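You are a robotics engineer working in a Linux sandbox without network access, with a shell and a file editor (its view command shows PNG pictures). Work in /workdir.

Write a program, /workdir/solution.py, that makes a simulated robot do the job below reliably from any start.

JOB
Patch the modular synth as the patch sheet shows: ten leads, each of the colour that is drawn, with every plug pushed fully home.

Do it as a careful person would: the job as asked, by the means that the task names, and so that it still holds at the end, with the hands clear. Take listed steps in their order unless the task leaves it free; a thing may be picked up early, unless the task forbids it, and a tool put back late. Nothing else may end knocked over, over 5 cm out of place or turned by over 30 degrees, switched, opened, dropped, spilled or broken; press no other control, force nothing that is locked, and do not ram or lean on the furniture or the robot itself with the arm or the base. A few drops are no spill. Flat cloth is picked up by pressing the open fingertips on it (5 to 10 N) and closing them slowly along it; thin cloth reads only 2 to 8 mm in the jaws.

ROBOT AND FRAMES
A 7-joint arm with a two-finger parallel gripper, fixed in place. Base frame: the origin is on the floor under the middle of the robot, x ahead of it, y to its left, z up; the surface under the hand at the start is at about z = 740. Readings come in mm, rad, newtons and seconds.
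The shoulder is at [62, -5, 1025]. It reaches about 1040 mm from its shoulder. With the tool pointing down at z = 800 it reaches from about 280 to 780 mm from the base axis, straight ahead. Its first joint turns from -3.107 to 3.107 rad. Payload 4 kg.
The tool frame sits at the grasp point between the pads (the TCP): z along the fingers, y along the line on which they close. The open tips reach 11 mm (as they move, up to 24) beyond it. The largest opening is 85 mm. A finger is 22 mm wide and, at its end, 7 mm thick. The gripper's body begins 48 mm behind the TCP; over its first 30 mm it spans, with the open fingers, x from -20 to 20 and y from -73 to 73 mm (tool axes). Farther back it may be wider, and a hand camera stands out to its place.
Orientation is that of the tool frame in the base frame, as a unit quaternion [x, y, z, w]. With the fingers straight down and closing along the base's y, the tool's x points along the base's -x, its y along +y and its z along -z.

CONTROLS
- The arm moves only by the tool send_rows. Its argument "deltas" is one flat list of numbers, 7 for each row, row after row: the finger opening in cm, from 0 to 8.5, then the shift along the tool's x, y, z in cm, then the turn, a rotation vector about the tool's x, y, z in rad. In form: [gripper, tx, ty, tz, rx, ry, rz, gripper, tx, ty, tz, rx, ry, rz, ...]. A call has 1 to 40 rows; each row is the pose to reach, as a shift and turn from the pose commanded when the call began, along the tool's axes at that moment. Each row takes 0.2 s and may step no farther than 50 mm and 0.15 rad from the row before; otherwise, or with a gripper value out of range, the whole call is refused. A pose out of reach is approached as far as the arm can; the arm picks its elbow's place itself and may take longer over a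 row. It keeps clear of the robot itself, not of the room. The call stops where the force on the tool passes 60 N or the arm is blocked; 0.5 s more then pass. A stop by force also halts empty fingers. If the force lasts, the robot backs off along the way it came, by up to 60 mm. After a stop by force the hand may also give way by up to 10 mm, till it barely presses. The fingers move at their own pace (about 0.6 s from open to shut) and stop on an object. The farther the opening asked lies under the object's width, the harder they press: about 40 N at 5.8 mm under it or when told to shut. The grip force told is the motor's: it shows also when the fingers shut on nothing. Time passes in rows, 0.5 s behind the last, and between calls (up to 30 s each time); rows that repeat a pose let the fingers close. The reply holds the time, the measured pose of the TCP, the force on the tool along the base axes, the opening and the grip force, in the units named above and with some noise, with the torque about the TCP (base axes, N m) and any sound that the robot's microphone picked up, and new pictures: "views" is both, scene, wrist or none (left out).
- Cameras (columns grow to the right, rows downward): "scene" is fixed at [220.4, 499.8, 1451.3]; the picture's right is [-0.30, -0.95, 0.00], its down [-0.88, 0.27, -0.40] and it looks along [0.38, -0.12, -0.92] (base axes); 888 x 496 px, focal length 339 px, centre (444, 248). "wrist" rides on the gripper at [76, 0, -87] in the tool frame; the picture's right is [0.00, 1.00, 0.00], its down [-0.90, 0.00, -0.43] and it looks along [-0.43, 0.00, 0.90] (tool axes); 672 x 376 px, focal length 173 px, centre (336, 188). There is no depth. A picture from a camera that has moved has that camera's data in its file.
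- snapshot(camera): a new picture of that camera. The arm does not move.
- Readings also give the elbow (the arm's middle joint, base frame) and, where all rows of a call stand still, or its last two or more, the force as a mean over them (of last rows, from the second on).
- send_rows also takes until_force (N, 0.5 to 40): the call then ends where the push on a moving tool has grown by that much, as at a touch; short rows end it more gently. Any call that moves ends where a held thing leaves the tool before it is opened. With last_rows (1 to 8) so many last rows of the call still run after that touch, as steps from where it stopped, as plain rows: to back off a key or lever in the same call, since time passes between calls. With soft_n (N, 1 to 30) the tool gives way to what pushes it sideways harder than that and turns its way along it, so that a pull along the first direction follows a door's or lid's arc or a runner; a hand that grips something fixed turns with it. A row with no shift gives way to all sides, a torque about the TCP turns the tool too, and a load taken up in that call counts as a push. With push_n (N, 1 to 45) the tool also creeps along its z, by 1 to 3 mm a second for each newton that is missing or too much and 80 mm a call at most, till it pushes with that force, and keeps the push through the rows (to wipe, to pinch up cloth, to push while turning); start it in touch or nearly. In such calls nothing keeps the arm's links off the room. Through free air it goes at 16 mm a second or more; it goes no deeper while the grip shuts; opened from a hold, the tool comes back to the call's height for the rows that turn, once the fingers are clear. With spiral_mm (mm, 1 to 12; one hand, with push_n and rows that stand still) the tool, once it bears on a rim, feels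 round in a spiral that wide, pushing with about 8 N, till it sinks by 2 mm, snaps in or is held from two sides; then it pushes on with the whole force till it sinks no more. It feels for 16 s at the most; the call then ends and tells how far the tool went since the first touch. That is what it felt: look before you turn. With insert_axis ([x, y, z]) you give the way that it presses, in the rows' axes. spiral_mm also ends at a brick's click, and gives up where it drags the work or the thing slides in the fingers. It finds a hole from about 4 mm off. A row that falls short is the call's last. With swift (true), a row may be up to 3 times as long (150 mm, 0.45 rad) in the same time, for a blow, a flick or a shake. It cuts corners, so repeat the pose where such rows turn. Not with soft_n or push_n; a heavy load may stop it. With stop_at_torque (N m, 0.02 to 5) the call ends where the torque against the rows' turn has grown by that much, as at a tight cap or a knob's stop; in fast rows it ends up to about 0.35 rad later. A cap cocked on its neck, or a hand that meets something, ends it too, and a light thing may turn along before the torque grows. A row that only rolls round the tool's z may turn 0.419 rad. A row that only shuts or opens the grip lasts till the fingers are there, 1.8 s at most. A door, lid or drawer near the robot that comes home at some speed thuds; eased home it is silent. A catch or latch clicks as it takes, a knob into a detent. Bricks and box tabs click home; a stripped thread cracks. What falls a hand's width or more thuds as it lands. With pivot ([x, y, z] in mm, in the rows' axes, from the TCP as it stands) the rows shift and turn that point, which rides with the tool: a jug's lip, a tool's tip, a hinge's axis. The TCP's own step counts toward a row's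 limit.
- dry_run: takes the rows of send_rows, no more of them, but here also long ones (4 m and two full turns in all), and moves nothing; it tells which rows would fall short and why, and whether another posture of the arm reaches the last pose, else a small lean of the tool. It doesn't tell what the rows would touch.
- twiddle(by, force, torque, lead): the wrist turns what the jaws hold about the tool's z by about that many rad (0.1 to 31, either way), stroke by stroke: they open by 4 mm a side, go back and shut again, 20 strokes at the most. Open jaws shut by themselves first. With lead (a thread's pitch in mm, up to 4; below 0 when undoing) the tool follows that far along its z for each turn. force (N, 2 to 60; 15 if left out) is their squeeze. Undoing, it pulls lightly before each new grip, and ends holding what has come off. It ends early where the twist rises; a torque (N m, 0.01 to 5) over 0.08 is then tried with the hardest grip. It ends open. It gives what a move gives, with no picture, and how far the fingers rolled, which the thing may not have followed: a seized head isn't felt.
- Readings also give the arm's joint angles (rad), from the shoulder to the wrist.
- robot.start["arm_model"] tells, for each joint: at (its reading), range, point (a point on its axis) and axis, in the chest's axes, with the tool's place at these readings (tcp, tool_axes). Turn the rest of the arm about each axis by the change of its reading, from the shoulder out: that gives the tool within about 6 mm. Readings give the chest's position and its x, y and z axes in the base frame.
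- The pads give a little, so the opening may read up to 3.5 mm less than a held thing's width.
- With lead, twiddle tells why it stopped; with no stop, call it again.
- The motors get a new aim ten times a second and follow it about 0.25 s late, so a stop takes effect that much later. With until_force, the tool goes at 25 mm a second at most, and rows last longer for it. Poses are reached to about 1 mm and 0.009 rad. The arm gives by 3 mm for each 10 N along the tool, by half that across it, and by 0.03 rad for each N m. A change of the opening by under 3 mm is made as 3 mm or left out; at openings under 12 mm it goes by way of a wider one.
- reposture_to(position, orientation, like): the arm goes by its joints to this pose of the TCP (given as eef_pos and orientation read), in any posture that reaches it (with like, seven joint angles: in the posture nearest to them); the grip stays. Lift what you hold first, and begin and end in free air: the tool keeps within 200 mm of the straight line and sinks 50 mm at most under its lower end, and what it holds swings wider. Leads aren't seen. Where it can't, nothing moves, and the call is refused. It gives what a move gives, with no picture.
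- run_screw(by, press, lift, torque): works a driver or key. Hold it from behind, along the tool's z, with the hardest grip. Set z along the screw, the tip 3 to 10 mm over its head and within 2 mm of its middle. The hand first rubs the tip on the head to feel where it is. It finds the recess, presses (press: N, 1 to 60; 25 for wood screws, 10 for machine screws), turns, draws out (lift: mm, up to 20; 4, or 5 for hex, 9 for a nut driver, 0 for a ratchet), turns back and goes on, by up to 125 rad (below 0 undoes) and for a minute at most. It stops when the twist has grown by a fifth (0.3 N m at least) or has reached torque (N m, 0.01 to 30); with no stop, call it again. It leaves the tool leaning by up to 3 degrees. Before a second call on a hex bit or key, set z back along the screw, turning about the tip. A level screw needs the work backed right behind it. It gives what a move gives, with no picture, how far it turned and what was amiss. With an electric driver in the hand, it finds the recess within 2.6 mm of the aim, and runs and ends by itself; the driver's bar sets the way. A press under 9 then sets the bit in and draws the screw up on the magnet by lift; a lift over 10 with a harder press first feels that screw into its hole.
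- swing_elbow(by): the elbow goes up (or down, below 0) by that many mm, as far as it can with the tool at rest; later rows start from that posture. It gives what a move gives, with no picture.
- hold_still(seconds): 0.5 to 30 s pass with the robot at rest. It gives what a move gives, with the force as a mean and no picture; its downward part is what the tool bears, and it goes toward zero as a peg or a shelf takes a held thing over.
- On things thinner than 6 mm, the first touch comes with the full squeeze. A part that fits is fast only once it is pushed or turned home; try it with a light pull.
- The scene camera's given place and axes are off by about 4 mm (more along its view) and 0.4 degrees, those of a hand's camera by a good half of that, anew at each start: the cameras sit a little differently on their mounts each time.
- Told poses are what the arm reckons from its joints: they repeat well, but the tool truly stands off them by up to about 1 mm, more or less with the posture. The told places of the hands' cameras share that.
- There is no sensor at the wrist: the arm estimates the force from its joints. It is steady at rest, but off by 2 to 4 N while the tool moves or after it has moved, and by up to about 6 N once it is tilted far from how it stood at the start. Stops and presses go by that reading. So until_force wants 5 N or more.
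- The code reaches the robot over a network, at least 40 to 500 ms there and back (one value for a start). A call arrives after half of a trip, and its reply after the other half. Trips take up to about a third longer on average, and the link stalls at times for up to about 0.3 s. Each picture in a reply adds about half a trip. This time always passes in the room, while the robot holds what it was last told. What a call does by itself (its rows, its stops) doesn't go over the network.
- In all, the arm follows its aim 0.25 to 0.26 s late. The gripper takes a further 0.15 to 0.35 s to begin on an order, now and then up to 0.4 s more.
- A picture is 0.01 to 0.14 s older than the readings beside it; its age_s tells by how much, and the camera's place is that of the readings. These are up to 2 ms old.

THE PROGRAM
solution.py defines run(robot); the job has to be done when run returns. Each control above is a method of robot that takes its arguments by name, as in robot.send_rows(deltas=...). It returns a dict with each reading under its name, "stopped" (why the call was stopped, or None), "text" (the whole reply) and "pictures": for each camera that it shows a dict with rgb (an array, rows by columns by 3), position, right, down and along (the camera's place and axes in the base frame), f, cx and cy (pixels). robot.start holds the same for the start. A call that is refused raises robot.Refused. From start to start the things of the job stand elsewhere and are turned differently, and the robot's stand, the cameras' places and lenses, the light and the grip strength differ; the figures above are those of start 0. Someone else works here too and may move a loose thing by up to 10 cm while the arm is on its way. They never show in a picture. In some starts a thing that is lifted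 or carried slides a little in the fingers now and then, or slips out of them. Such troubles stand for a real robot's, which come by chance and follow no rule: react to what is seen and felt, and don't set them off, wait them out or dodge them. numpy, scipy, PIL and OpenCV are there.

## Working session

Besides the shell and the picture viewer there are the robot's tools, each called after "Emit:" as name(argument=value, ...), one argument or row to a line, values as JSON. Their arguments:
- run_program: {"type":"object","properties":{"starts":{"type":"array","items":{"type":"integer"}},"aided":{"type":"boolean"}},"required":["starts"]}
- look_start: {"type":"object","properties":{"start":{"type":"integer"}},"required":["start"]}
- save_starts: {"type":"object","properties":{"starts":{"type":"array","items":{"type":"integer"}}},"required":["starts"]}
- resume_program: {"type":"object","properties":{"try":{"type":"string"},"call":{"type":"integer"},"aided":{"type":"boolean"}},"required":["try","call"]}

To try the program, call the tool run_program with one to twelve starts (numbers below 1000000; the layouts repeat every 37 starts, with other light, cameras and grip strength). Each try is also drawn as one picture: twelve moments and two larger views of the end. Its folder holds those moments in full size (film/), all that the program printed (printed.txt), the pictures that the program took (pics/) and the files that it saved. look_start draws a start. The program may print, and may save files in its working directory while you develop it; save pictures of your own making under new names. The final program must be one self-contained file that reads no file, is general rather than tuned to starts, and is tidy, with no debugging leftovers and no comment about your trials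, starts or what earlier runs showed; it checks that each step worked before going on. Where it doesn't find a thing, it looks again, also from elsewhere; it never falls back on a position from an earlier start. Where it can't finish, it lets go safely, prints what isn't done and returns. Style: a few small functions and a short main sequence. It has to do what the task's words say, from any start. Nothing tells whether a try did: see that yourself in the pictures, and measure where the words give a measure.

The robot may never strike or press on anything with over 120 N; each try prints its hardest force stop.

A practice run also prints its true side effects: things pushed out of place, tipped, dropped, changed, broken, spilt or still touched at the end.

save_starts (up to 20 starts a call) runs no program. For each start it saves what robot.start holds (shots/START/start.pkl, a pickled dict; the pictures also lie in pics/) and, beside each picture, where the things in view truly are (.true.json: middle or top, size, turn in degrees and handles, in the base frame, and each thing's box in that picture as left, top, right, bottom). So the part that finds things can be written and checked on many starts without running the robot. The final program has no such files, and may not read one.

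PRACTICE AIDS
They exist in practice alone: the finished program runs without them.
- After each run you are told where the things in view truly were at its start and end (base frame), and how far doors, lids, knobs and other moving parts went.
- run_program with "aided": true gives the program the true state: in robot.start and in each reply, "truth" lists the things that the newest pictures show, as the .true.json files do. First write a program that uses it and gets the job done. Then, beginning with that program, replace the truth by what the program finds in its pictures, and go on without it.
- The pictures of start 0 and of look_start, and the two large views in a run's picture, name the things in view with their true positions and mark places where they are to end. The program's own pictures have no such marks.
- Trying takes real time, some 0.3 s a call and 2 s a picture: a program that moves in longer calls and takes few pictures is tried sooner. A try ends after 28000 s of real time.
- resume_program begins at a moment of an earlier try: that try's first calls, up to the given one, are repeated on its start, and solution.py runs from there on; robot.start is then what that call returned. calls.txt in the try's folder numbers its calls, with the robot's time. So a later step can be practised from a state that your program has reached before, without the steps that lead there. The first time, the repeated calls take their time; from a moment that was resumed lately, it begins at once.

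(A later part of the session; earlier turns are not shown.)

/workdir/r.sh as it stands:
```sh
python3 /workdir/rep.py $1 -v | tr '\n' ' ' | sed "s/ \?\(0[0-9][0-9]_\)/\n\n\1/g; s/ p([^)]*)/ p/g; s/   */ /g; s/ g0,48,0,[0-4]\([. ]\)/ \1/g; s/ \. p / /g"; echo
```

Emit:
run_program(
  starts=[74,75,76,78,118,82,83,85,87,92,94,97],
)

```text
start 74: the program ran to its end; ended at 2667 s after 1273 calls; force stops 0; side effects: none; picture: runs/025_start74/film.png
truly, at the start (base frame, mm): yellow patch lead middle [345.0, 366.0, 743.0]; yellow patch plug middle [397.0, 445.0, 745.0], turned 136.0 degrees; yellow patch plug middle [421.0, 421.0, 745.0], turned 136.0 degrees; blue patch lead middle [519.0, 236.0, 743.0]; blue patch plug middle [579.0, 309.0, 745.0], turned 130.0 degrees; blue patch plug middle [600.0, 283.0, 745.0], turned 130.0 degrees; yellow patch lead middle [144.0, 522.0, 743.0]; yellow patch plug middle [217.0, 581.0, 745.0], turned 118.0 degrees; yellow patch plug middle [233.0, 551.0, 745.0], turned 118.0 degrees; red patch lead middle [468.0, 787.0, 743.0]; red patch plug middle [377.0, 775.0, 745.0], turned 108.0 degrees; red patch plug middle [384.0, 742.0, 745.0], turned 109.0 degrees; green patch lead middle [421.0, 221.0, 743.0]; green patch plug middle [465.0, 304.0, 745.0], turned 142.0 degrees; green patch plug middle [491.0, 283.0, 745.0], turned 142.0 degrees; green patch lead middle [315.0, 443.0, 743.0]
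truly, at the end (base frame, mm): yellow patch lead middle [353.0, 565.0, 844.0]; yellow patch plug middle [428.0, 567.0, 798.0], turned 133.0 degrees; yellow patch plug middle [408.0, 630.0, 827.0], turned 122.0 degrees; blue patch lead middle [400.0, 514.0, 852.0]; blue patch plug middle [470.0, 523.0, 798.0], turned 133.0 degrees; blue patch plug middle [450.0, 587.0, 827.0], turned 103.0 degrees; yellow patch lead middle [432.0, 482.0, 842.0]; yellow patch plug middle [511.0, 480.0, 798.0], turned 138.0 degrees; yellow patch plug middle [470.0, 565.0, 827.0], turned 102.0 degrees; red patch lead middle [524.0, 408.0, 846.0]; red patch plug middle [594.0, 393.0, 799.0], turned -35.0 degrees; red patch plug middle [574.0, 457.0, 827.0], turned -144.0 degrees; green patch lead middle [495.0, 419.0, 835.0]; green patch plug middle [574.0, 415.0, 798.0], turned 135.0 degrees; green patch plug middle [533.0, 500.0, 827.0], turned 107.0 degrees; green patch lead middle [532.0, 385.0, 850.0]

start 75: the program ran to its end; ended at 2450 s after 1156 calls; force stops 0; side effects: none; picture: runs/025_start75/film.png
truly, at the start (base frame, mm): yellow patch lead middle [308.0, 83.0, 744.0]; yellow patch plug middle [394.0, 117.0, 746.0], turned 101.0 degrees; yellow patch plug middle [404.0, 88.0, 745.0], turned 100.0 degrees; blue patch lead middle [356.0, -104.0, 743.0]; blue patch plug middle [447.0, -81.0, 745.0], turned 94.0 degrees; blue patch plug middle [449.0, -115.0, 745.0], turned 94.0 degrees; yellow patch lead middle [453.0, 379.0, 743.0]; yellow patch plug middle [541.0, 414.0, 745.0], turned 101.0 degrees; yellow patch plug middle [548.0, 381.0, 745.0], turned 101.0 degrees; red patch lead middle [711.0, 381.0, 743.0]; green patch lead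 middle [346.0, -20.0, 743.0]; green patch plug middle [440.0, -13.0, 745.0], turned 84.0 degrees; green patch plug middle [437.0, -46.0, 745.0], turned 84.0 degrees; green patch lead middle [369.0, 113.0, 743.0]; green patch plug middle [446.0, 160.0, 745.0], turned 106.0 degrees; green patch plug middle [465.0, 129.0, 745.0], turned 109.0 degrees
truly, at the end (base frame, mm): yellow patch lead middle [507.0, 228.0, 855.0]; blue patch lead middle [495.0, 171.0, 841.0]; blue patch plug middle [555.0, 122.0, 798.0], turned 78.0 degrees; yellow patch lead middle [500.0, 127.0, 836.0]; yellow patch plug middle [549.0, 62.0, 798.0], turned 78.0 degrees; red patch lead middle [488.0, 1.0, 838.0]; red patch plug middle [537.0, -58.0, 798.0], turned -91.0 degrees; red patch plug middle [573.0, -1.0, 827.0], turned -37.0 degrees; green patch lead middle [492.0, 34.0, 835.0]; green patch plug middle [540.0, -28.0, 798.0], turned 87.0 degrees; green patch plug middle [578.0, 59.0, 827.0], turned 50.0 degrees; green patch lead middle [490.0, -15.0, 843.0]; green patch plug middle [534.0, -87.0, 798.0], turned 89.0 degrees; green patch plug middle [575.0, 29.0, 827.0], turned 53.0 degrees; red patch lead middle [499.0, 77.0, 838.0]; red patch plug middle [543.0, 2.0, 798.0], turned 79.0 degrees

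start 76: the program ran to its end; ended at 2562 s after 1236 calls; force stops 0; side effects: none; picture: runs/025_start76/film.png
truly, at the start (base frame, mm): yellow patch lead middle [365.0, 370.0, 743.0]; yellow patch plug middle [414.0, 451.0, 745.0], turned 138.0 degrees; yellow patch plug middle [439.0, 428.0, 745.0], turned 138.0 degrees; blue patch lead middle [516.0, 232.0, 743.0]; blue patch plug middle [569.0, 309.0, 745.0], turned 135.0 degrees; blue patch plug middle [593.0, 285.0, 745.0], turned 135.0 degrees; yellow patch lead middle [193.0, 561.0, 743.0]; yellow patch plug middle [273.0, 610.0, 745.0], turned 111.0 degrees; yellow patch plug middle [285.0, 578.0, 745.0], turned 111.0 degrees; red patch lead middle [367.0, 754.0, 743.0]; red patch plug middle [325.0, 670.0, 745.0], turned 163.0 degrees; red patch plug middle [357.0, 661.0, 745.0], turned 163.0 degrees; green patch lead middle [431.0, 220.0, 744.0]; green patch plug middle [445.0, 317.0, 746.0], turned 162.0 degrees; green patch plug middle [494.0, 290.0, 745.0], turned 152.0 degrees; green patch lead middle [326.0, 434.0, 743.0]
truly, at the end (base frame, mm): yellow patch lead middle [364.0, 549.0, 853.0]; yellow patch plug middle [435.0, 556.0, 798.0], turned 131.0 degrees; yellow patch plug middle [415.0, 620.0, 827.0], turned 116.0 degrees; blue patch lead middle [400.0, 519.0, 832.0]; blue patch plug middle [456.0, 577.0, 827.0], turned -169.0 degrees; blue patch plug middle [476.0, 513.0, 798.0], turned 132.0 degrees; yellow patch lead middle [438.0, 474.0, 842.0]; yellow patch plug middle [518.0, 470.0, 798.0], turned 131.0 degrees; yellow patch plug middle [477.0, 555.0, 827.0], turned 50.0 degrees; red patch lead middle [526.0, 382.0, 840.0]; red patch plug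 middle [581.0, 447.0, 827.0], turned -117.0 degrees; red patch plug middle [601.0, 384.0, 798.0], turned -47.0 degrees; green patch lead middle [503.0, 408.0, 844.0]; green patch plug middle [580.0, 405.0, 798.0], turned 135.0 degrees; green patch plug middle [540.0, 490.0, 827.0], turned 105.0 degrees; green patch lead middle [539.0, 375.0, 843.0]

start 78: the program ran to its end; ended at 3577 s after 1601 calls; force stops 0; side effects: none; picture: runs/025_start78/film.png
truly, at the start (base frame, mm): yellow patch lead middle [318.0, 271.0, 743.0]; yellow patch plug middle [375.0, 346.0, 745.0], turned 133.0 degrees; yellow patch plug middle [398.0, 321.0, 745.0], turned 133.0 degrees; blue patch lead middle [455.0, 105.0, 743.0]; blue patch plug middle [513.0, 179.0, 745.0], turned 132.0 degrees; blue patch plug middle [535.0, 153.0, 745.0], turned 132.0 degrees; yellow patch lead middle [207.0, 389.0, 743.0]; yellow patch plug middle [216.0, 484.0, 745.0], turned 166.0 degrees; yellow patch plug middle [247.0, 473.0, 745.0], turned 164.0 degrees; red patch lead middle [417.0, 673.0, 743.0]; red patch plug middle [328.0, 643.0, 745.0], turned 119.0 degrees; red patch plug middle [344.0, 614.0, 745.0], turned 119.0 degrees; green patch lead middle [426.0, 165.0, 743.0]; green patch plug middle [478.0, 243.0, 745.0], turned 136.0 degrees; green patch plug middle [502.0, 220.0, 745.0], turned 136.0 degrees; green patch lead middle [278.0, 324.0, 743.0]
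truly, at the end (base frame, mm): yellow patch lead middle [345.0, 435.0, 854.0]; blue patch lead middle [387.0, 394.0, 849.0]; blue patch plug middle [458.0, 404.0, 798.0], turned 130.0 degrees; yellow patch lead middle [421.0, 366.0, 836.0]; yellow patch plug middle [458.0, 446.0, 827.0], turned -156.0 degrees; yellow patch plug middle [500.0, 361.0, 798.0], turned 134.0 degrees; red patch lead middle [505.0, 269.0, 837.0]; red patch plug middle [585.0, 276.0, 798.0], turned -54.0 degrees; red patch plug middle [563.0, 339.0, 827.0], turned -31.0 degrees; green patch lead middle [474.0, 307.0, 832.0]; green patch plug middle [521.0, 382.0, 827.0], turned 151.0 degrees; green patch plug middle [563.0, 297.0, 798.0], turned 134.0 degrees; green patch lead middle [526.0, 276.0, 840.0]; green patch plug middle [542.0, 360.0, 827.0], turned 44.0 degrees; green patch plug middle [606.0, 255.0, 798.0], turned 135.0 degrees; red patch lead middle [467.0, 335.0, 832.0]

start 118: the program ran to its end; ended at 2942 s after 1269 calls; force stops 0; side effects: none; picture: runs/025_start118/film.png
truly, at the start (base frame, mm): yellow patch lead middle [234.0, 278.0, 744.0]; yellow patch plug middle [304.0, 342.0, 745.0], turned 125.0 degrees; yellow patch plug middle [321.0, 315.0, 745.0], turned 121.0 degrees; blue patch lead middle [397.0, 141.0, 743.0]; blue patch plug middle [460.0, 211.0, 745.0], turned 127.0 degrees; blue patch plug middle [481.0, 184.0, 745.0], turned 127.0 degrees; yellow patch lead middle [95.0, 378.0, 743.0]; red patch lead middle [314.0, 617.0, 743.0]; red patch plug middle [224.0, 590.0, 745.0], turned 117.0 degrees; red patch plug middle [240.0, 560.0, 745.0], turned 117.0 degrees; green patch lead middle [383.0, 199.0, 743.0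]; green patch plug middle [436.0, 276.0, 745.0], turned 135.0 degrees; green patch plug middle [460.0, 252.0, 745.0], turned 135.0 degrees; green patch lead middle [225.0, 326.0, 743.0]; green patch plug middle [273.0, 406.0, 745.0], turned 138.0 degrees; green patch plug middle [299.0, 383.0, 745.0], turned 138.0 degrees
truly, at the end (base frame, mm): yellow patch lead middle [267.0, 472.0, 854.0]; blue patch lead middle [305.0, 428.0, 846.0]; blue patch plug middle [377.0, 434.0, 798.0], turned 127.0 degrees; yellow patch lead middle [337.0, 395.0, 841.0]; yellow patch plug middle [417.0, 389.0, 798.0], turned 120.0 degrees; red patch lead middle [426.0, 292.0, 849.0]; red patch plug middle [479.0, 363.0, 827.0], turned -82.0 degrees; red patch plug middle [496.0, 299.0, 798.0], turned -52.0 degrees; green patch lead middle [399.0, 327.0, 845.0]; green patch plug middle [476.0, 321.0, 798.0], turned 131.0 degrees; green patch lead middle [432.0, 288.0, 842.0]; green patch plug middle [516.0, 276.0, 798.0], turned 136.0 degrees; green patch plug middle [459.0, 386.0, 827.0], turned 109.0 degrees; red patch lead middle [371.0, 361.0, 839.0]; red patch plug middle [456.0, 344.0, 798.0], turned 131.0 degrees; white patch lead middle [367.0, 363.0, 838.0]

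start 82: the program ran to its end; ended at 2580 s after 1238 calls; force stops 0; side effects: none; picture: runs/025_start82/film.png
truly, at the start (base frame, mm): yellow patch lead middle [363.0, 53.0, 743.0]; yellow patch plug middle [456.0, 72.0, 745.0], turned 91.0 degrees; yellow patch plug middle [457.0, 38.0, 745.0], turned 91.0 degrees; blue patch lead middle [292.0, -143.0, 743.0]; blue patch plug middle [384.0, -126.0, 745.0], turned 92.0 degrees; blue patch plug middle [385.0, -160.0, 745.0], turned 89.0 degrees; yellow patch lead middle [357.0, 306.0, 743.0]; yellow patch plug middle [448.0, 332.0, 745.0], turned 95.0 degrees; yellow patch plug middle [451.0, 298.0, 745.0], turned 95.0 degrees; red patch lead middle [626.0, 305.0, 743.0]; red patch plug middle [534.0, 324.0, 745.0], turned 89.0 degrees; red patch plug middle [533.0, 290.0, 745.0], turned 89.0 degrees; green patch lead middle [364.0, -99.0, 743.0]; green patch plug middle [453.0, -68.0, 745.0], turned 98.0 degrees; green patch plug middle [458.0, -102.0, 745.0], turned 99.0 degrees; green patch lead middle [354.0, 112.0, 743.0]
truly, at the end (base frame, mm): yellow patch lead middle [479.0, 169.0, 848.0]; yellow patch plug middle [534.0, 120.0, 798.0], turned 90.0 degrees; yellow patch plug middle [567.0, 178.0, 827.0], turned 67.0 degrees; blue patch lead middle [476.0, 107.0, 846.0]; blue patch plug middle [530.0, 60.0, 798.0], turned 82.0 degrees; blue patch plug middle [563.0, 118.0, 827.0], turned 47.0 degrees; yellow patch lead middle [483.0, 66.0, 831.0]; yellow patch plug middle [561.0, 88.0, 827.0], turned -59.0 degrees; yellow patch plug middle [526.0, 1.0, 798.0], turned 92.0 degrees; red patch lead middle [461.0, -79.0, 827.0]; red patch plug middle [551.0, -62.0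, 827.0], turned -131.0 degrees; red patch plug middle [518.0, -119.0, 798.0], turned -95.0 degrees; green patch lead middle [484.0, -20.0, 830.0]; green patch plug middle [555.0, -2.0, 827.0], turned -43.0 degrees; green patch plug middle [520.0, -89.0, 798.0], turned 92.0 degrees; green patch lead middle [469.0, -79.0, 842.0]

start 83: the program ran to its end; ended at 2680 s after 1220 calls; force stops 0; side effects: none; picture: runs/025_start83/film.png
truly, at the start (base frame, mm): yellow patch lead middle [274.0, 421.0, 743.0]; yellow patch plug middle [318.0, 505.0, 745.0], turned 142.0 degrees; yellow patch plug middle [345.0, 484.0, 745.0], turned 142.0 degrees; blue patch lead middle [404.0, 277.0, 743.0]; blue patch plug middle [463.0, 350.0, 745.0], turned 131.0 degrees; blue patch plug middle [486.0, 325.0, 745.0], turned 131.0 degrees; yellow patch lead middle [63.0, 606.0, 743.0]; yellow patch plug middle [148.0, 647.0, 745.0], turned 105.0 degrees; yellow patch plug middle [157.0, 614.0, 745.0], turned 105.0 degrees; red patch lead middle [373.0, 803.0, 743.0]; red patch plug middle [305.0, 747.0, 745.0], turned 127.0 degrees; red patch plug middle [325.0, 720.0, 745.0], turned 127.0 degrees; green patch lead middle [332.0, 301.0, 743.0]; green patch plug middle [382.0, 380.0, 745.0], turned 138.0 degrees; green patch plug middle [407.0, 357.0, 745.0], turned 138.0 degrees; green patch lead middle [224.0, 471.0, 743.0]
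truly, at the end (base frame, mm): yellow patch lead middle [298.0, 591.0, 854.0]; yellow patch plug middle [368.0, 600.0, 798.0], turned 134.0 degrees; yellow patch plug middle [348.0, 664.0, 827.0], turned 101.0 degrees; blue patch lead middle [335.0, 553.0, 830.0]; blue patch plug middle [410.0, 557.0, 798.0], turned 132.0 degrees; blue patch plug middle [390.0, 620.0, 827.0], turned 114.0 degrees; yellow patch lead middle [371.0, 521.0, 827.0]; yellow patch plug middle [410.0, 599.0, 827.0], turned -120.0 degrees; yellow patch plug middle [451.0, 513.0, 798.0], turned 135.0 degrees; red patch lead middle [793.0, 69.0, 744.0]; red patch plug middle [678.0, 23.0, 747.0], turned -73.0 degrees; red patch plug middle [788.0, 195.0, 745.0], turned -152.0 degrees; green patch lead middle [674.0, 146.0, 744.0]; green patch plug middle [797.0, 194.0, 757.0], turned 109.0 degrees; green patch plug middle [649.0, 18.0, 745.0], turned -1.0 degrees; green patch lead middle [776.0, 91.0, 743.0]
Not done (too many tries at one jack); jacks (row, column) still empty: [(1, 5), (0, 8), (1, 4), (0, 9), (1, 6), (1, 9), (0, 10), (1, 8), (0, 11), (1, 7)]

start 85: the program ran to its end; ended at 2378 s after 1109 calls; force stops 0; side effects: none; picture: runs/025_start85/film.png
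truly, at the start (base frame, mm): yellow patch lead middle [355.0, 361.0, 743.0]; yellow patch plug middle [411.0, 437.0, 745.0], turned 133.0 degrees; yellow patch plug middle [434.0, 413.0, 745.0], turned 133.0 degrees; blue patch lead middle [473.0, 203.0, 743.0]; blue patch plug middle [529.0, 279.0, 745.0], turned 133.0 degrees; blue patch plug middle [552.0, 255.0, 745.0], turned 134.0 degrees; yellow patch lead middle [165.0, 537.0, 743.0]; yellow patch plug middle [232.0, 604.0, 745.0], turned 125.0 degrees; yellow patch plug middle [251.0, 576.0, 745.0], turned 125.0 degrees; red patch plug middle [346.0, 735.0, 745.0], turned 116.0 degrees; red patch plug middle [361.0, 704.0, 745.0], turned 116.0 degrees; green patch lead middle [460.0, 260.0, 743.0]; green patch plug middle [510.0, 337.0, 745.0], turned 137.0 degrees; green patch plug middle [528.0, 326.0, 745.0], turned 142.0 degrees; green patch lead middle [279.0, 427.0, 743.0]; green patch plug middle [348.0, 491.0, 745.0], turned 122.0 degrees
truly, at the end (base frame, mm): yellow patch lead middle [355.0, 546.0, 854.0]; blue patch lead middle [396.0, 504.0, 849.0]; blue patch plug middle [466.0, 512.0, 798.0], turned 129.0 degrees; yellow patch lead middle [428.0, 472.0, 844.0]; yellow patch plug middle [507.0, 469.0, 798.0], turned 133.0 degrees; red patch lead middle [513.0, 390.0, 830.0]; red patch plug middle [590.0, 382.0, 798.0], turned -58.0 degrees; red patch plug middle [570.0, 446.0, 827.0], turned -21.0 degrees; green patch lead middle [491.0, 407.0, 839.0]; green patch plug middle [569.0, 404.0, 798.0], turned 138.0 degrees; green patch plug middle [529.0, 489.0, 827.0], turned 101.0 degrees; green patch lead middle [527.0, 373.0, 841.0]; green patch plug middle [610.0, 360.0, 798.0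], turned 151.0 degrees; green patch plug middle [550.0, 467.0, 827.0], turned 96.0 degrees; red patch lead middle [463.0, 440.0, 839.0]; red patch plug middle [548.0, 425.0, 798.0], turned 133.0 degrees

start 87: the program ran to its end; ended at 2555 s after 1170 calls; force stops 0; side effects: none; picture: runs/025_start87/film.png
truly, at the start (base frame, mm): yellow patch lead middle [178.0, 404.0, 743.0]; yellow patch plug middle [231.0, 481.0, 745.0], turned 135.0 degrees; yellow patch plug middle [255.0, 457.0, 745.0], turned 135.0 degrees; blue patch lead middle [280.0, 215.0, 744.0]; blue patch plug middle [344.0, 287.0, 745.0], turned 132.0 degrees; blue patch plug middle [359.0, 259.0, 745.0], turned 132.0 degrees; yellow patch lead middle [11.0, 603.0, 743.0]; yellow patch plug middle [90.0, 655.0, 745.0], turned 113.0 degrees; yellow patch plug middle [103.0, 624.0, 745.0], turned 113.0 degrees; red patch lead middle [292.0, 782.0, 743.0]; red patch plug middle [203.0, 756.0, 745.0], turned 115.0 degrees; red patch plug middle [217.0, 725.0, 745.0], turned 115.0 degrees; green patch lead middle [257.0, 261.0, 743.0]; green patch plug middle [298.0, 345.0, 745.0], turned 145.0 degrees; green patch plug middle [325.0, 325.0, 745.0], turned 145.0 degrees; green patch lead middle [119.0, 445.0, 747.0]
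truly, at the end (base frame, mm): yellow patch lead middle [184.0, 547.0, 852.0]; yellow patch plug middle [253.0, 564.0, 798.0], turned 137.0 degrees; yellow patch plug middle [226.0, 625.0, 827.0], turned 119.0 degrees; blue patch lead middle [230.0, 509.0, 850.0]; blue patch plug middle [299.0, 526.0, 798.0], turned 138.0 degrees; blue patch plug middle [272.0, 587.0, 827.0], turned 110.0 degrees; yellow patch lead middle [266.0, 481.0, 841.0]; yellow patch plug middle [345.0, 487.0, 798.0], turned 140.0 degrees; yellow patch plug middle [295.0, 567.0, 827.0], turned 110.0 degrees; red patch lead middle [360.0, 421.0, 839.0]; red patch plug middle [410.0, 471.0, 827.0], turned -161.0 degrees; red patch plug middle [437.0, 410.0, 798.0], turned 131.0 degrees; green patch lead middle [336.0, 427.0, 829.0]; green patch plug middle [414.0, 430.0, 798.0], turned 147.0 degrees; green patch plug middle [364.0, 510.0, 827.0], turned 105.0 degrees; green patch lead middle [374.0, 401.0, 839.0]

start 92: the program ran to its end; ended at 2658 s after 1284 calls; force stops 0; side effects: none; picture: runs/025_start92/film.png
truly, at the start (base frame, mm): yellow patch lead middle [378.0, -21.0, 743.0]; yellow patch plug middle [473.0, -22.0, 745.0], turned 79.0 degrees; yellow patch plug middle [466.0, -55.0, 745.0], turned 79.0 degrees; blue patch lead middle [294.0, -229.0, 743.0]; blue patch plug middle [387.0, -216.0, 745.0], turned 87.0 degrees; blue patch plug middle [385.0, -250.0, 745.0], turned 87.0 degrees; yellow patch lead middle [346.0, 197.0, 743.0]; yellow patch plug middle [435.0, 228.0, 745.0], turned 98.0 degrees; yellow patch plug middle [440.0, 194.0, 745.0], turned 98.0 degrees; red patch plug middle [582.0, 211.0, 745.0], turned 90.0 degrees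; green patch lead middle [379.0, -167.0, 743.0]; green patch plug middle [473.0, -164.0, 745.0], turned 81.0 degrees; green patch plug middle [468.0, -197.0, 745.0], turned 81.0 degrees; green patch lead middle [345.0, 31.0, 743.0]; green patch plug middle [437.0, 51.0, 745.0], turned 92.0 degrees; green patch plug middle [438.0, 17.0, 745.0], turned 92.0 degrees
truly, at the end (base frame, mm): yellow patch lead middle [475.0, 80.0, 852.0]; blue patch lead middle [476.0, 25.0, 838.0]; blue patch plug middle [531.0, -24.0, 798.0], turned 86.0 degrees; yellow patch lead middle [489.0, -9.0, 829.0]; yellow patch plug middle [531.0, -84.0, 798.0], turned 81.0 degrees; red patch lead middle [477.0, -147.0, 837.0]; red patch plug middle [529.0, -204.0, 798.0], turned -95.0 degrees; red patch plug middle [559.0, -145.0, 827.0], turned -35.0 degrees; green patch lead middle [477.0, -114.0, 836.0]; green patch plug middle [529.0, -174.0, 798.0], turned 86.0 degrees; green patch plug middle [560.0, -85.0, 827.0], turned 65.0 degrees; green patch lead middle [477.0, -160.0, 829.0]; green patch plug middle [529.0, -234.0, 798.0], turned 96.0 degrees; green patch plug middle [560.0, -115.0, 827.0], turned 73.0 degrees; red patch lead middle [479.0, -74.0, 843.0]; red patch plug middle [530.0, -144.0, 798.0], turned 87.0 degrees

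start 94: the program ran to its end; ended at 3685 s after 1807 calls; force stops 0; side effects: none; picture: runs/025_start94/film.png
truly, at the start (base frame, mm): yellow patch lead middle [281.0, 387.0, 743.0]; yellow patch plug middle [348.0, 453.0, 745.0], turned 124.0 degrees; yellow patch plug middle [367.0, 424.0, 745.0], turned 124.0 degrees; blue patch lead middle [401.0, 214.0, 743.0]; blue patch plug middle [469.0, 280.0, 745.0], turned 126.0 degrees; blue patch plug middle [486.0, 252.0, 745.0], turned 123.0 degrees; yellow patch lead middle [102.0, 429.0, 743.0]; yellow patch plug middle [115.0, 523.0, 746.0], turned 161.0 degrees; yellow patch plug middle [154.0, 509.0, 746.0], turned 159.0 degrees; red patch lead middle [250.0, 775.0, 743.0]; red patch plug middle [221.0, 686.0, 745.0], turned 172.0 degrees; red patch plug middle [254.0, 681.0, 745.0], turned 172.0 degrees; green patch lead middle [370.0, 267.0, 743.0]; green patch plug middle [424.0, 343.0, 745.0], turned 134.0 degrees; green patch plug middle [449.0, 320.0, 745.0], turned 134.0 degrees; green patch lead middle [193.0, 404.0, 743.0]
truly, at the end (base frame, mm): yellow patch lead middle [285.0, 537.0, 853.0]; blue patch lead middle [325.0, 494.0, 847.0]; blue patch plug middle [396.0, 501.0, 798.0], turned 130.0 degrees; yellow patch lead middle [357.0, 468.0, 834.0]; yellow patch plug middle [437.0, 457.0, 798.0], turned 104.0 degrees; red patch lead middle [443.0, 374.0, 832.0]; red patch plug middle [518.0, 368.0, 798.0], turned -51.0 degrees; red patch plug middle [499.0, 433.0, 827.0], turned 65.0 degrees; green patch lead middle [419.0, 396.0, 836.0]; green patch plug middle [498.0, 390.0, 798.0], turned 131.0 degrees; green patch plug middle [459.0, 477.0, 827.0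], turned 103.0 degrees; green patch lead middle [454.0, 366.0, 836.0]; green patch plug middle [478.0, 454.0, 828.0], turned -91.0 degrees; green patch plug middle [538.0, 346.0, 798.0], turned 135.0 degrees; red patch lead middle [399.0, 424.0, 833.0]; red patch plug middle [477.0, 412.0, 798.0], turned 110.0 degrees

start 97: the program ran to its end; ended at 3113 s after 1270 calls; force stops 1, the hardest at 190 N; side effects: none; picture: runs/025_start97/film.png
truly, at the start (base frame, mm): yellow patch lead middle [325.0, 335.0, 743.0]; yellow patch plug middle [374.0, 416.0, 745.0], turned 139.0 degrees; yellow patch plug middle [399.0, 393.0, 745.0], turned 139.0 degrees; blue patch lead middle [456.0, 204.0, 743.0]; blue patch plug middle [524.0, 268.0, 745.0], turned 123.0 degrees; blue patch plug middle [543.0, 240.0, 745.0], turned 123.0 degrees; yellow patch lead middle [127.0, 440.0, 743.0]; yellow patch plug middle [160.0, 528.0, 745.0], turned 148.0 degrees; yellow patch plug middle [180.0, 517.0, 745.0], turned 156.0 degrees; red patch lead middle [440.0, 752.0, 743.0]; red patch plug middle [348.0, 737.0, 745.0], turned 108.0 degrees; red patch plug middle [358.0, 705.0, 745.0], turned 108.0 degrees; green patch lead middle [395.0, 228.0, 743.0]; green patch plug middle [455.0, 301.0, 745.0], turned 130.0 degrees; green patch plug middle [477.0, 275.0, 745.0], turned 130.0 degrees; green patch lead middle [269.0, 376.0, 743.0]
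truly, at the end (base frame, mm): yellow patch lead middle [326.0, 498.0, 851.0]; yellow patch plug middle [397.0, 511.0, 798.0], turned 126.0 degrees; yellow patch plug middle [372.0, 574.0, 827.0], turned 118.0 degrees; blue patch lead middle [468.0, 363.0, 833.0]; blue patch plug middle [464.0, 451.0, 798.0], turned 139.0 degrees; blue patch plug middle [572.0, 392.0, 827.0], turned 108.0 degrees; yellow patch lead middle [407.0, 428.0, 844.0]; yellow patch plug middle [486.0, 431.0, 798.0], turned 133.0 degrees; yellow patch plug middle [439.0, 513.0, 827.0], turned 124.0 degrees; red patch lead middle [520.0, 380.0, 836.0]; red patch plug middle [575.0, 350.0, 798.0], turned -37.0 degrees; red patch plug middle [550.0, 413.0, 827.0], turned -123.0 degrees; green patch lead middle [474.0, 368.0, 842.0]; green patch plug middle [553.0, 371.0, 798.0], turned 139.0 degrees; green patch plug middle [506.0, 453.0, 827.0], turned 107.0 degrees; green patch lead middle [513.0, 338.0, 846.0]
```

```bash
cd /workdir; sh r.sh 025; cat fn.sh; wc -l src/*
```

```text
025_start118 2941s 3210r 34:gP7 g20,-24,0,11 67:rP6 g0,-24,0,2 101:gP5 g0,0,0,19 132:rP4 g0,0,0,9 165:yP3 g0,0,0,0 197:bP2 g0,12,0,0 229:yL2 g0,0,0,0 RG 258:yL2 296:yU0 p 337:wL3 g0,-12,0,0 RG 367:wL3 406:wU1 445:bL4 g0,0,0,7 RG 475:bL4 g-0,48,0,0. p 513:bU2 552:bL5 g10,48,0,0. p 590:yL6 p 634:yU3 g10,48,0,1. p 672:wL7 g-180,24,0,0 RG 704:wL7 741:wU5 g0,42,2,0. p 778:rL8 g0,12,0,0 RG 810:rL8 g10,48,0,3. p 848:rU4 887:gL9 925:gU6 962:bU9 g10,36,1,1. p 996:rL10 g0,36,0,0. p p p p p !1043:the plug did not snap in! 1075:rL10 g0,36,0,2. p p p 1119:rU8 1158:gL11 g0,48,0,5. p 1197:gU7 g-0,24,0,0 RG 1232:gU7 DONE

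025_start74 2667s 3002r 36:gP7 g0,12,0,0 69:rP6 g-170,24,0,0 101:gP5 g0,-24,0,1 132:rP4 g-170,11,0,0 168:yP3 g0,12,0,0 198:bP2 g-0,12,0,0 230:yL2 g0,0,0,0 RG 259:yL2 297:yU0 .. p p 340:wL3 g10,48,0,0. p 376:wU1 g0,36,0,0........... p 433:bL4 g0,12,0,1 RG 464:bL4 g10,48,0,0. p 506:bU2 .. p 545:bL5 g10,36,0,4 RG 576:bL5 g10,36,0,0. p 614:yL6 649:yU3 686:wL7 g-180,12,0,0 RG 714:wL7 g-20,0,0,13 RG 744:wL7 788:wU5 ... p 829:rL8 g-20,48,0,8. p 866:rU4 g20,48,3,2..... p 913:gL9 g0,24,0,13 RG 943:gL9 980:gU6 p p p p 1039:bU9 g20,48,1,2..... p 1083:rL10 g-170,36,0,1 RG 1114:rL10 g-10,36,0,0. p p 1157:rU8 1195:gL11 g0,42,0,4. p 1230:gU7 p DONE

025_start75 2450s 2773r 34:gP7 g0,-24,0,3 67:rP6 g-180,14,0,2 97:gP5 g0,-12,0,1 128:rP4 g0,-12,0,1 160:yP3 g0,12,0,3 191:bP2 g0,12,0,5 222:yL2 g0,-12,0,0 RG 251:yL2 289:yU0 326:wL3 g0,-12,0,0 RG 357:wL3 g10,48,0,0. p 394:wU1 g0,42,0,0. p 431:bL4 g0,-24,0,1 RG 460:bL4 g10,48,0,1. p 496:bU2 533:bL5 g10,48,0,4. p 569:yL6 g-0,48,0,0. p 607:yU3 643:wL7 g-180,3,0,0 RG 673:wL7 711:wU5 g10,24,29,0 RG 745:wU5 !753:the plug is not where it was! 777:wU5 g0,36,5,0. p p 816:rL8 853:rU4 891:gL9 928:gU6 965:bU9 g0,36,2,0. p 1001:rL10 1039:rU8 g0,36,8,0. p 1074:gL11 g10,42,0,0. p 1119:gU7 DONE

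025_start76 2562s 2883r 36:gP7 g0,12,0,1 69:rP6 g-180,12,0,3 101:gP5 g0,-24,0,0 132:rP4 g0,-24,0,7 164:yP3 g0,12,0,0 195:bP2 g0,-24,0,5 227:yL2 g0,0,0,0 RG 256:yL2 296:yU0 g0,48,2,0. p 335:wL3 g10,42,0,0. p 373:wU1 g0,36,10,0. p p 416:bL4 g10,48,0,5. p 452:bU2 g0,36,3,0. p 490:bL5 g10,48,0,2. p 526:yL6 561:yU3  !577:the fingers closed to 14.1 mm, not on ! 601:yU3  !616:the fingers closed to 14.1 mm, not on ! 640:yU3  !655:the fingers closed to 14.1 mm, not on ! 679:yU3  !694:the fingers closed to 14.1 mm, not on ! 718:yU3 g0,-24,9,0 RG 751:yU3 g-10,36,2,0. p 788:wL7 g0,0,0,0 RG 819:wL7 857:wU5 g0,36,7,0. p 896:rL8 932:rU4 972:gL9 g10,48,0,7. p 1009:gU6 1048:bU9 g10,36,10,0S. p 1085:rL10 g10,42,0,8. p 1120:rU8 1158:gL11 g0,48,0,5. p 1193:gU7 p DONE

025_start78 3576s 3945r 33:gP7 g0,-12,0,21 66:rP6 g-180,0,0,4 96:gP5 g-160,10,0,3 132:rP4 g0,12,0,1 164:yP3 g0,0,0,0 195:bP2 g0,-12,0,0 226:yL2 g0,0,0,0 RG 255:yL2 292:yU0 g-10,36,3,1. p 327:wL3 g0,0,0,0 RG 356:wL3 393:wU1 427:bL4 g0,-24,0,8 RG 456:bL4 g-0,48,0,0. p 495:bU2 g-0,48,0,0. p 534:bL5 g-180,-21,0,16 !548:something is under the fingers! 574:bL5 g180,-22,0,15 !589:something is under the fingers! 615:bL5 g-180,-20,0,14 !632:something is under the fingers! 658:bL5 g0,24,0,11 RG 695:bL5 g-30,36,0,8.... p p 747:yL6 787:yU3 g-10,36,8,0.. p p 828:wL7 g-180,12,0,0 RG 856:wL7 895:wU5 g0,42,3,0.......... p 951:rL8 989:rU4 g0,36,8,0. p 1027:gL9 g-10,48,0,7. p 1063:gU6 g-180,18,0,0 RG 1095:gU6 1133:bU9 g-170,11,1,0 RG <1154:thud> 1164:bU9 g-20,36,0,1. p 1202:rL10 g0,36,0,1.......... p p p p p !1268:the plug did not snap in! 1292:rL10 1327:rU8 g20,24,37,0 RG 1358:rU8 g0,48,8,0 RG 1389:rU8 g-10,48,3,0. p p 1432:gL11 g10,42,0,0. p 1471:gU7 g0,36,19,0.. p p !1503:the plug did not snap in! 1528:gU7 g0,42,33,7 RG 1563:gU7 g-10,48,4,2..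 p DONE

025_start82 2580s 2886r 35:gP7 g0,-12,0,11 70:rP6 g-170,12,0,1 104:gP5 g-160,11,0,6 138:rP4 g0,-24,0,10 171:yP3 g0,0,0,0 202:bP2 g0,-24,0,2 235:yL2 g10,-12,0,0 RG 266:yL2 g10,48,0,0. p 301:yU0 339:wL3 g0,-12,0,0 RG 369:wL3 g10,48,0,2. p 402:wU1 g0,42,1,0. p 441:bL4 g0,-12,0,0 RG 470:bL4 509:bU2 548:bL5 g10,48,0,5. p 584:yL6 624:yU3 g-10,42,3,0. p 659:wL7 g-180,13,0,0 RG 688:wL7 726:wU5 g0,36,8,0. p 764:rL8 805:rU4 g20,12,4,0 RG 837:rU4 876:gL9 g0,48,0,8. p 913:gU6 g-10,42,11,2. p 949:bU9 g0,36,1,0. p 987:rL10 g0,48,0,8. p 1025:rU8 !1035:the plug is not where it was! 1060:rU8 !1070:the plug is not where it was! 1095:rU8 g0,36,2,0 RG 1128:rU8 1163:gL11 g10,48,0,7. p 1201:gU7 DONE

025_start83 2674s 2447r 36:gP7 g0,12,0,1 69:rP6 g-180,42,0,0 104:gP5 g0,-24,0,11 135:rP4 g0,12,0,1 167:yP3 g-10,-24,0,3 198:bP2 g0,12,0,1 228:yL2 g0,0,0,0 RG 257:yL2 299:yU0 g0,48,3,0. p 334:wL3 g0,0,0,0 RG 366:wL3 406:wU1 442:bL4 g0,-12,0,5 RG 471:bL4 509:bU2 546:bL5 582:yL6 g0,12,0,0 RG 616:yL6 g0,12,0,12 RG 654:yL6 694:yU3 g0,36,0,0. p 729:wL7 g-160,24,0,2 RG 760:wL7 798:wU5 !798:no way to take the lead! 821:wU5 !821:no way to take the lead! 844:wU5 !844:no way to take the lead! 867:wU5 g180,-28,103,0 !879:the hand was held up on its way! 902:wU5 g-180,-36,47,7 !916:the hand was held up on its way! 939:wU5 !939:no way to take the lead! 962:wU5 !962:no way to take the lead! 985:wU5 g180,-23,52,3 !999:the fingers closed to 0.4 mm, not on o! 1022:wU5 !1022:no way to take the lead! 1045:wU5 !1045:no way to take the lead! 1068:wU5 !1068:no way to take the lead! 1091:wU5 !1091:no way to take the lead! 1114:wU5 g20,36,0,3 !1127:the fingers closed to 0.0 mm, not on o! 1150:wU5 !1150:no way to take the lead! 1173:wU5 !1173:no way to take the lead! 1196:wU5 !1196:no way to take the lead! !1219:final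 too many tries at one jack!

025_start85 2378s 2467r 35:gP7 g0,12,0,5 70:rP6 g-170,23,0,3 100:gP5 g0,0,0,20 131:rP4 g0,12,0,2 161:yP3 g0,12,0,0 191:bP2 g0,12,0,2 223:yL2 g0,0,0,0 RG 252:yL2 290:yU0 p 333:wL3 g0,0,0,0 RG 363:wL3 401:wU1 437:bL4 g10,48,0,2. p 473:bU2 511:bL5 547:yL6 584:yU3 623:wL7 g-180,12,0,0 RG 657:wL7 g10,48,0,0. p 693:wU5 g0,36,2,0. p 729:rL8 g10,36,0,2. p 766:rU4 804:gL9 g0,36,0,1. p 840:gU6 877:bU9 g0,36,3,1. p 915:rL10 g0,12,0,2 RG 947:rL10 987:rU8 g0,36,9,0. p p 1032:gL11 g0,36,0,0. p 1071:gU7 DONE

025_start87 2555s 2871r 33:gP7 g-180,12,0,1 68:rP6 g-170,23,0,0 99:gP5 g0,-24,0,1 130:rP4 g0,0,0,5 162:yP3 g0,0,0,0 192:bP2 g0,0,0,1 225:yL2 g-10,36,0,1. p 266:yU0 g0,42,3,0. p 304:wL3 g0,0,0,0 RG 333:wL3 370:wU1 407:bL4 g0,-12,0,0 RG 437:bL4 473:bU2 p 515:bL5 552:yL6 g0,12,0,0 RG 584:yL6 g0,48,0,5. p 623:yU3 662:wL7 g-180,14,0,0 RG 691:wL7 g0,42,0,0. p 726:wU5 g-10,36,10,0. p 762:rL8 803:rU4 g0,36,9,0. p 840:gL9 g0,48,0,6.. p 878:gU6 916:bU9 g0,36,0,0. p 953:rL10 g-10,48,0,3. p 991:rU8 g-10,36,21,0 !1006:the fingers closed to 0.3 mm, not on o! 1030:rU8 g0,36,10,0. p 1066:gL11 g0,12,0,1 RG 1096:gL11 1132:gU7 g0,36,10,0. p DONE

025_start92 2658s 3103r 35:gP7 g0,-12,0,7 68:rP6 g-10,12,0,0 103:gP5 g0,0,0,17 135:rP4 g0,0,0,7 167:yP3 g0,0,0,2 198:bP2 g0,-12,0,9 230:yL2 g0,0,0,0 RG 263:yL2 299:yU0 g-10,42,0,0. p 333:wL3 g0,-12,0,0 RG 363:wL3 395:wU1 g-10,48,0,0. p 431:bL4 g0,-12,0,1 RG 460:bL4 499:bU2 !503:the hand was held up on its way! 528:bU2 568:bL5 605:yL6 644:yU3 g-10,48,5,15. p !673:the plug did not snap in! 698:yU3 g0,12,0,0 RG 731:yU3 g0,0,0,2 RG 761:yU3 g-30,48,1,8. p 799:wL7 g180,10,0,0 RG 834:wL7 871:wU5 g-10,36,9,0. p 909:rL8 944:rU4 983:gL9 g0,48,0,5. p 1018:gU6 1056:bU9 g0,36,4,0. p 1094:rL10 g0,48,0,6. p 1132:rU8 g0,-24,0,0 RG 1162:rU8 g0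,36,10,0. p 1199:gL11 g10,48,0,2. p 1237:gU7 .. p p DONE

025_start94 3684s 4254r 34:gP7 g-180,12,0,1 71:rP6 g-180,12,0,0 101:gP5 g0,-12,0,18 132:rP4 g-170,12,0,2 169:yP3 g-10,-24,0,8 199:bP2 g0,12,0,0 231:yL2 g-10,36,0,0. p p 272:yU0 g0,48,1,0. p p 313:wL3 g0,0,0,0 RG 344:wL3 383:wU1 420:bL4 g0,-12,0,9 RG 450:bL4 .. p 492:bU2 g0,48,1,0. p 529:bL5 g10,48,0,0. p 565:yL6 g10,48,0,0. p 610:yU3 g0,24,1,0 !625:the fingers closed to 0.0 mm, not on o! 649:yU3 g0,12,14,5 RG 679:yU3 g10,36,0,4. p p 719:wL7 g0,-24,0,0 RG 750:wL7 786:wU5 g0,36,4,0 RG 821:wU5 g160,30,0,8 RG 857:wU5 894:rL8 g-180,-23,0,7 !911:something is under the fingers! 936:rL8 g-180,-24,0,5 !955:something is under the fingers! 980:rL8 g-180,-24,0,7 !1000:something is under the fingers! 1025:rL8 g180,9,0,1 RG 1058:rL8 g0,48,0,20. p 1098:rU4 g180,-8,0,2 RG 1131:rU4 g-30,48,0,5........................ p !1200:the pin is not in the jack! 1234:rU4 g10,36,0,3. p 1269:gL9 g0,12,0,1 RG 1301:gL9 1342:gU6 1381:bU9 g10,48,1,0. p 1420:rL10 g0,24,0,13 !1433:something is under the fingers! 1456:rL10 g0,36,0,7........ p p p p p !1516:the plug did not snap in! 1548:rL10 1586:rU8 g-40,-24,0,16 RG 1617:rU8 g0,36,4,0 RG 1655:rU8 g0,36,3,0. p 1692:gL11 g0,48,0,11. p 1728:gU7 g10,36,24,0 !1744:the fingers closed to 0.0 mm, not on o! 1770:gU7 g0,36,26,0. p DONE

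025_start97 3112s 3145r 34:gP7 g0,-12,0,17 67:rP6 g-170,23,0,0 99:gP5 g0,-24,0,18 130:rP4 g0,12,0,2 162:yP3 g0,0,0,0 193:bP2 g170,12,0,5 !208:the fingers closed to 0.0 mm, not on o! 233:bP2 g20,0,0,6 <244:thud> 264:yL2 g0,0,0,0 RG 294:yL2 g0,42,0,0. p 330:yU0 p 371:wL3 g0,0,0,0 RG 401:wL3 g10,48,0,0. p 443:wU1 482:bL4 g0,12,0,0 RG 512:bL4 .. p 549:bU2 g30,36,0,6. p p 592:bL5 g0,-12,0,7 RG 621:bL5 663:yL6 g10,48,0,1. p 701:yU3 p 746:wL7 g-180,12,0,0 RG 776:wL7 g0,42,0,0.. p 814:wU5 g0,24,3,2 RG 846:wU5 g0,36,7,0. p p 888:rL8 g0,36,0,8. p 923:rU4 962:gL9 g0,24,0,2 RG 995:gL9 g0,48,0,6. p 1032:gU6 1071:bU9 g20,48,14,2. p p 1114:rL10 g-20,48,0,14. p 1152:rU8 .... p 1196:gL11 g10,36,0,1. p 1232:gU7 DONE 
f () 
{ 
    awk -v a=$2 -v b=$3 '{n=substr($1,2)+0; if(n>=a&&n<=b)print}' runs/$1/dbg.txt | cut -c1-${4:-230}
}
   64 src/10_head.py
  116 src/20_geo.py
  175 src/30_arm.py
   96 src/40_synth.py
  115 src/50_plugs.py
   74 src/55_cords.py
   52 src/57_sheet.py
  288 src/60_plan.py
  248 src/70_moves.py
  199 src/80_job.py
 1427 total
```

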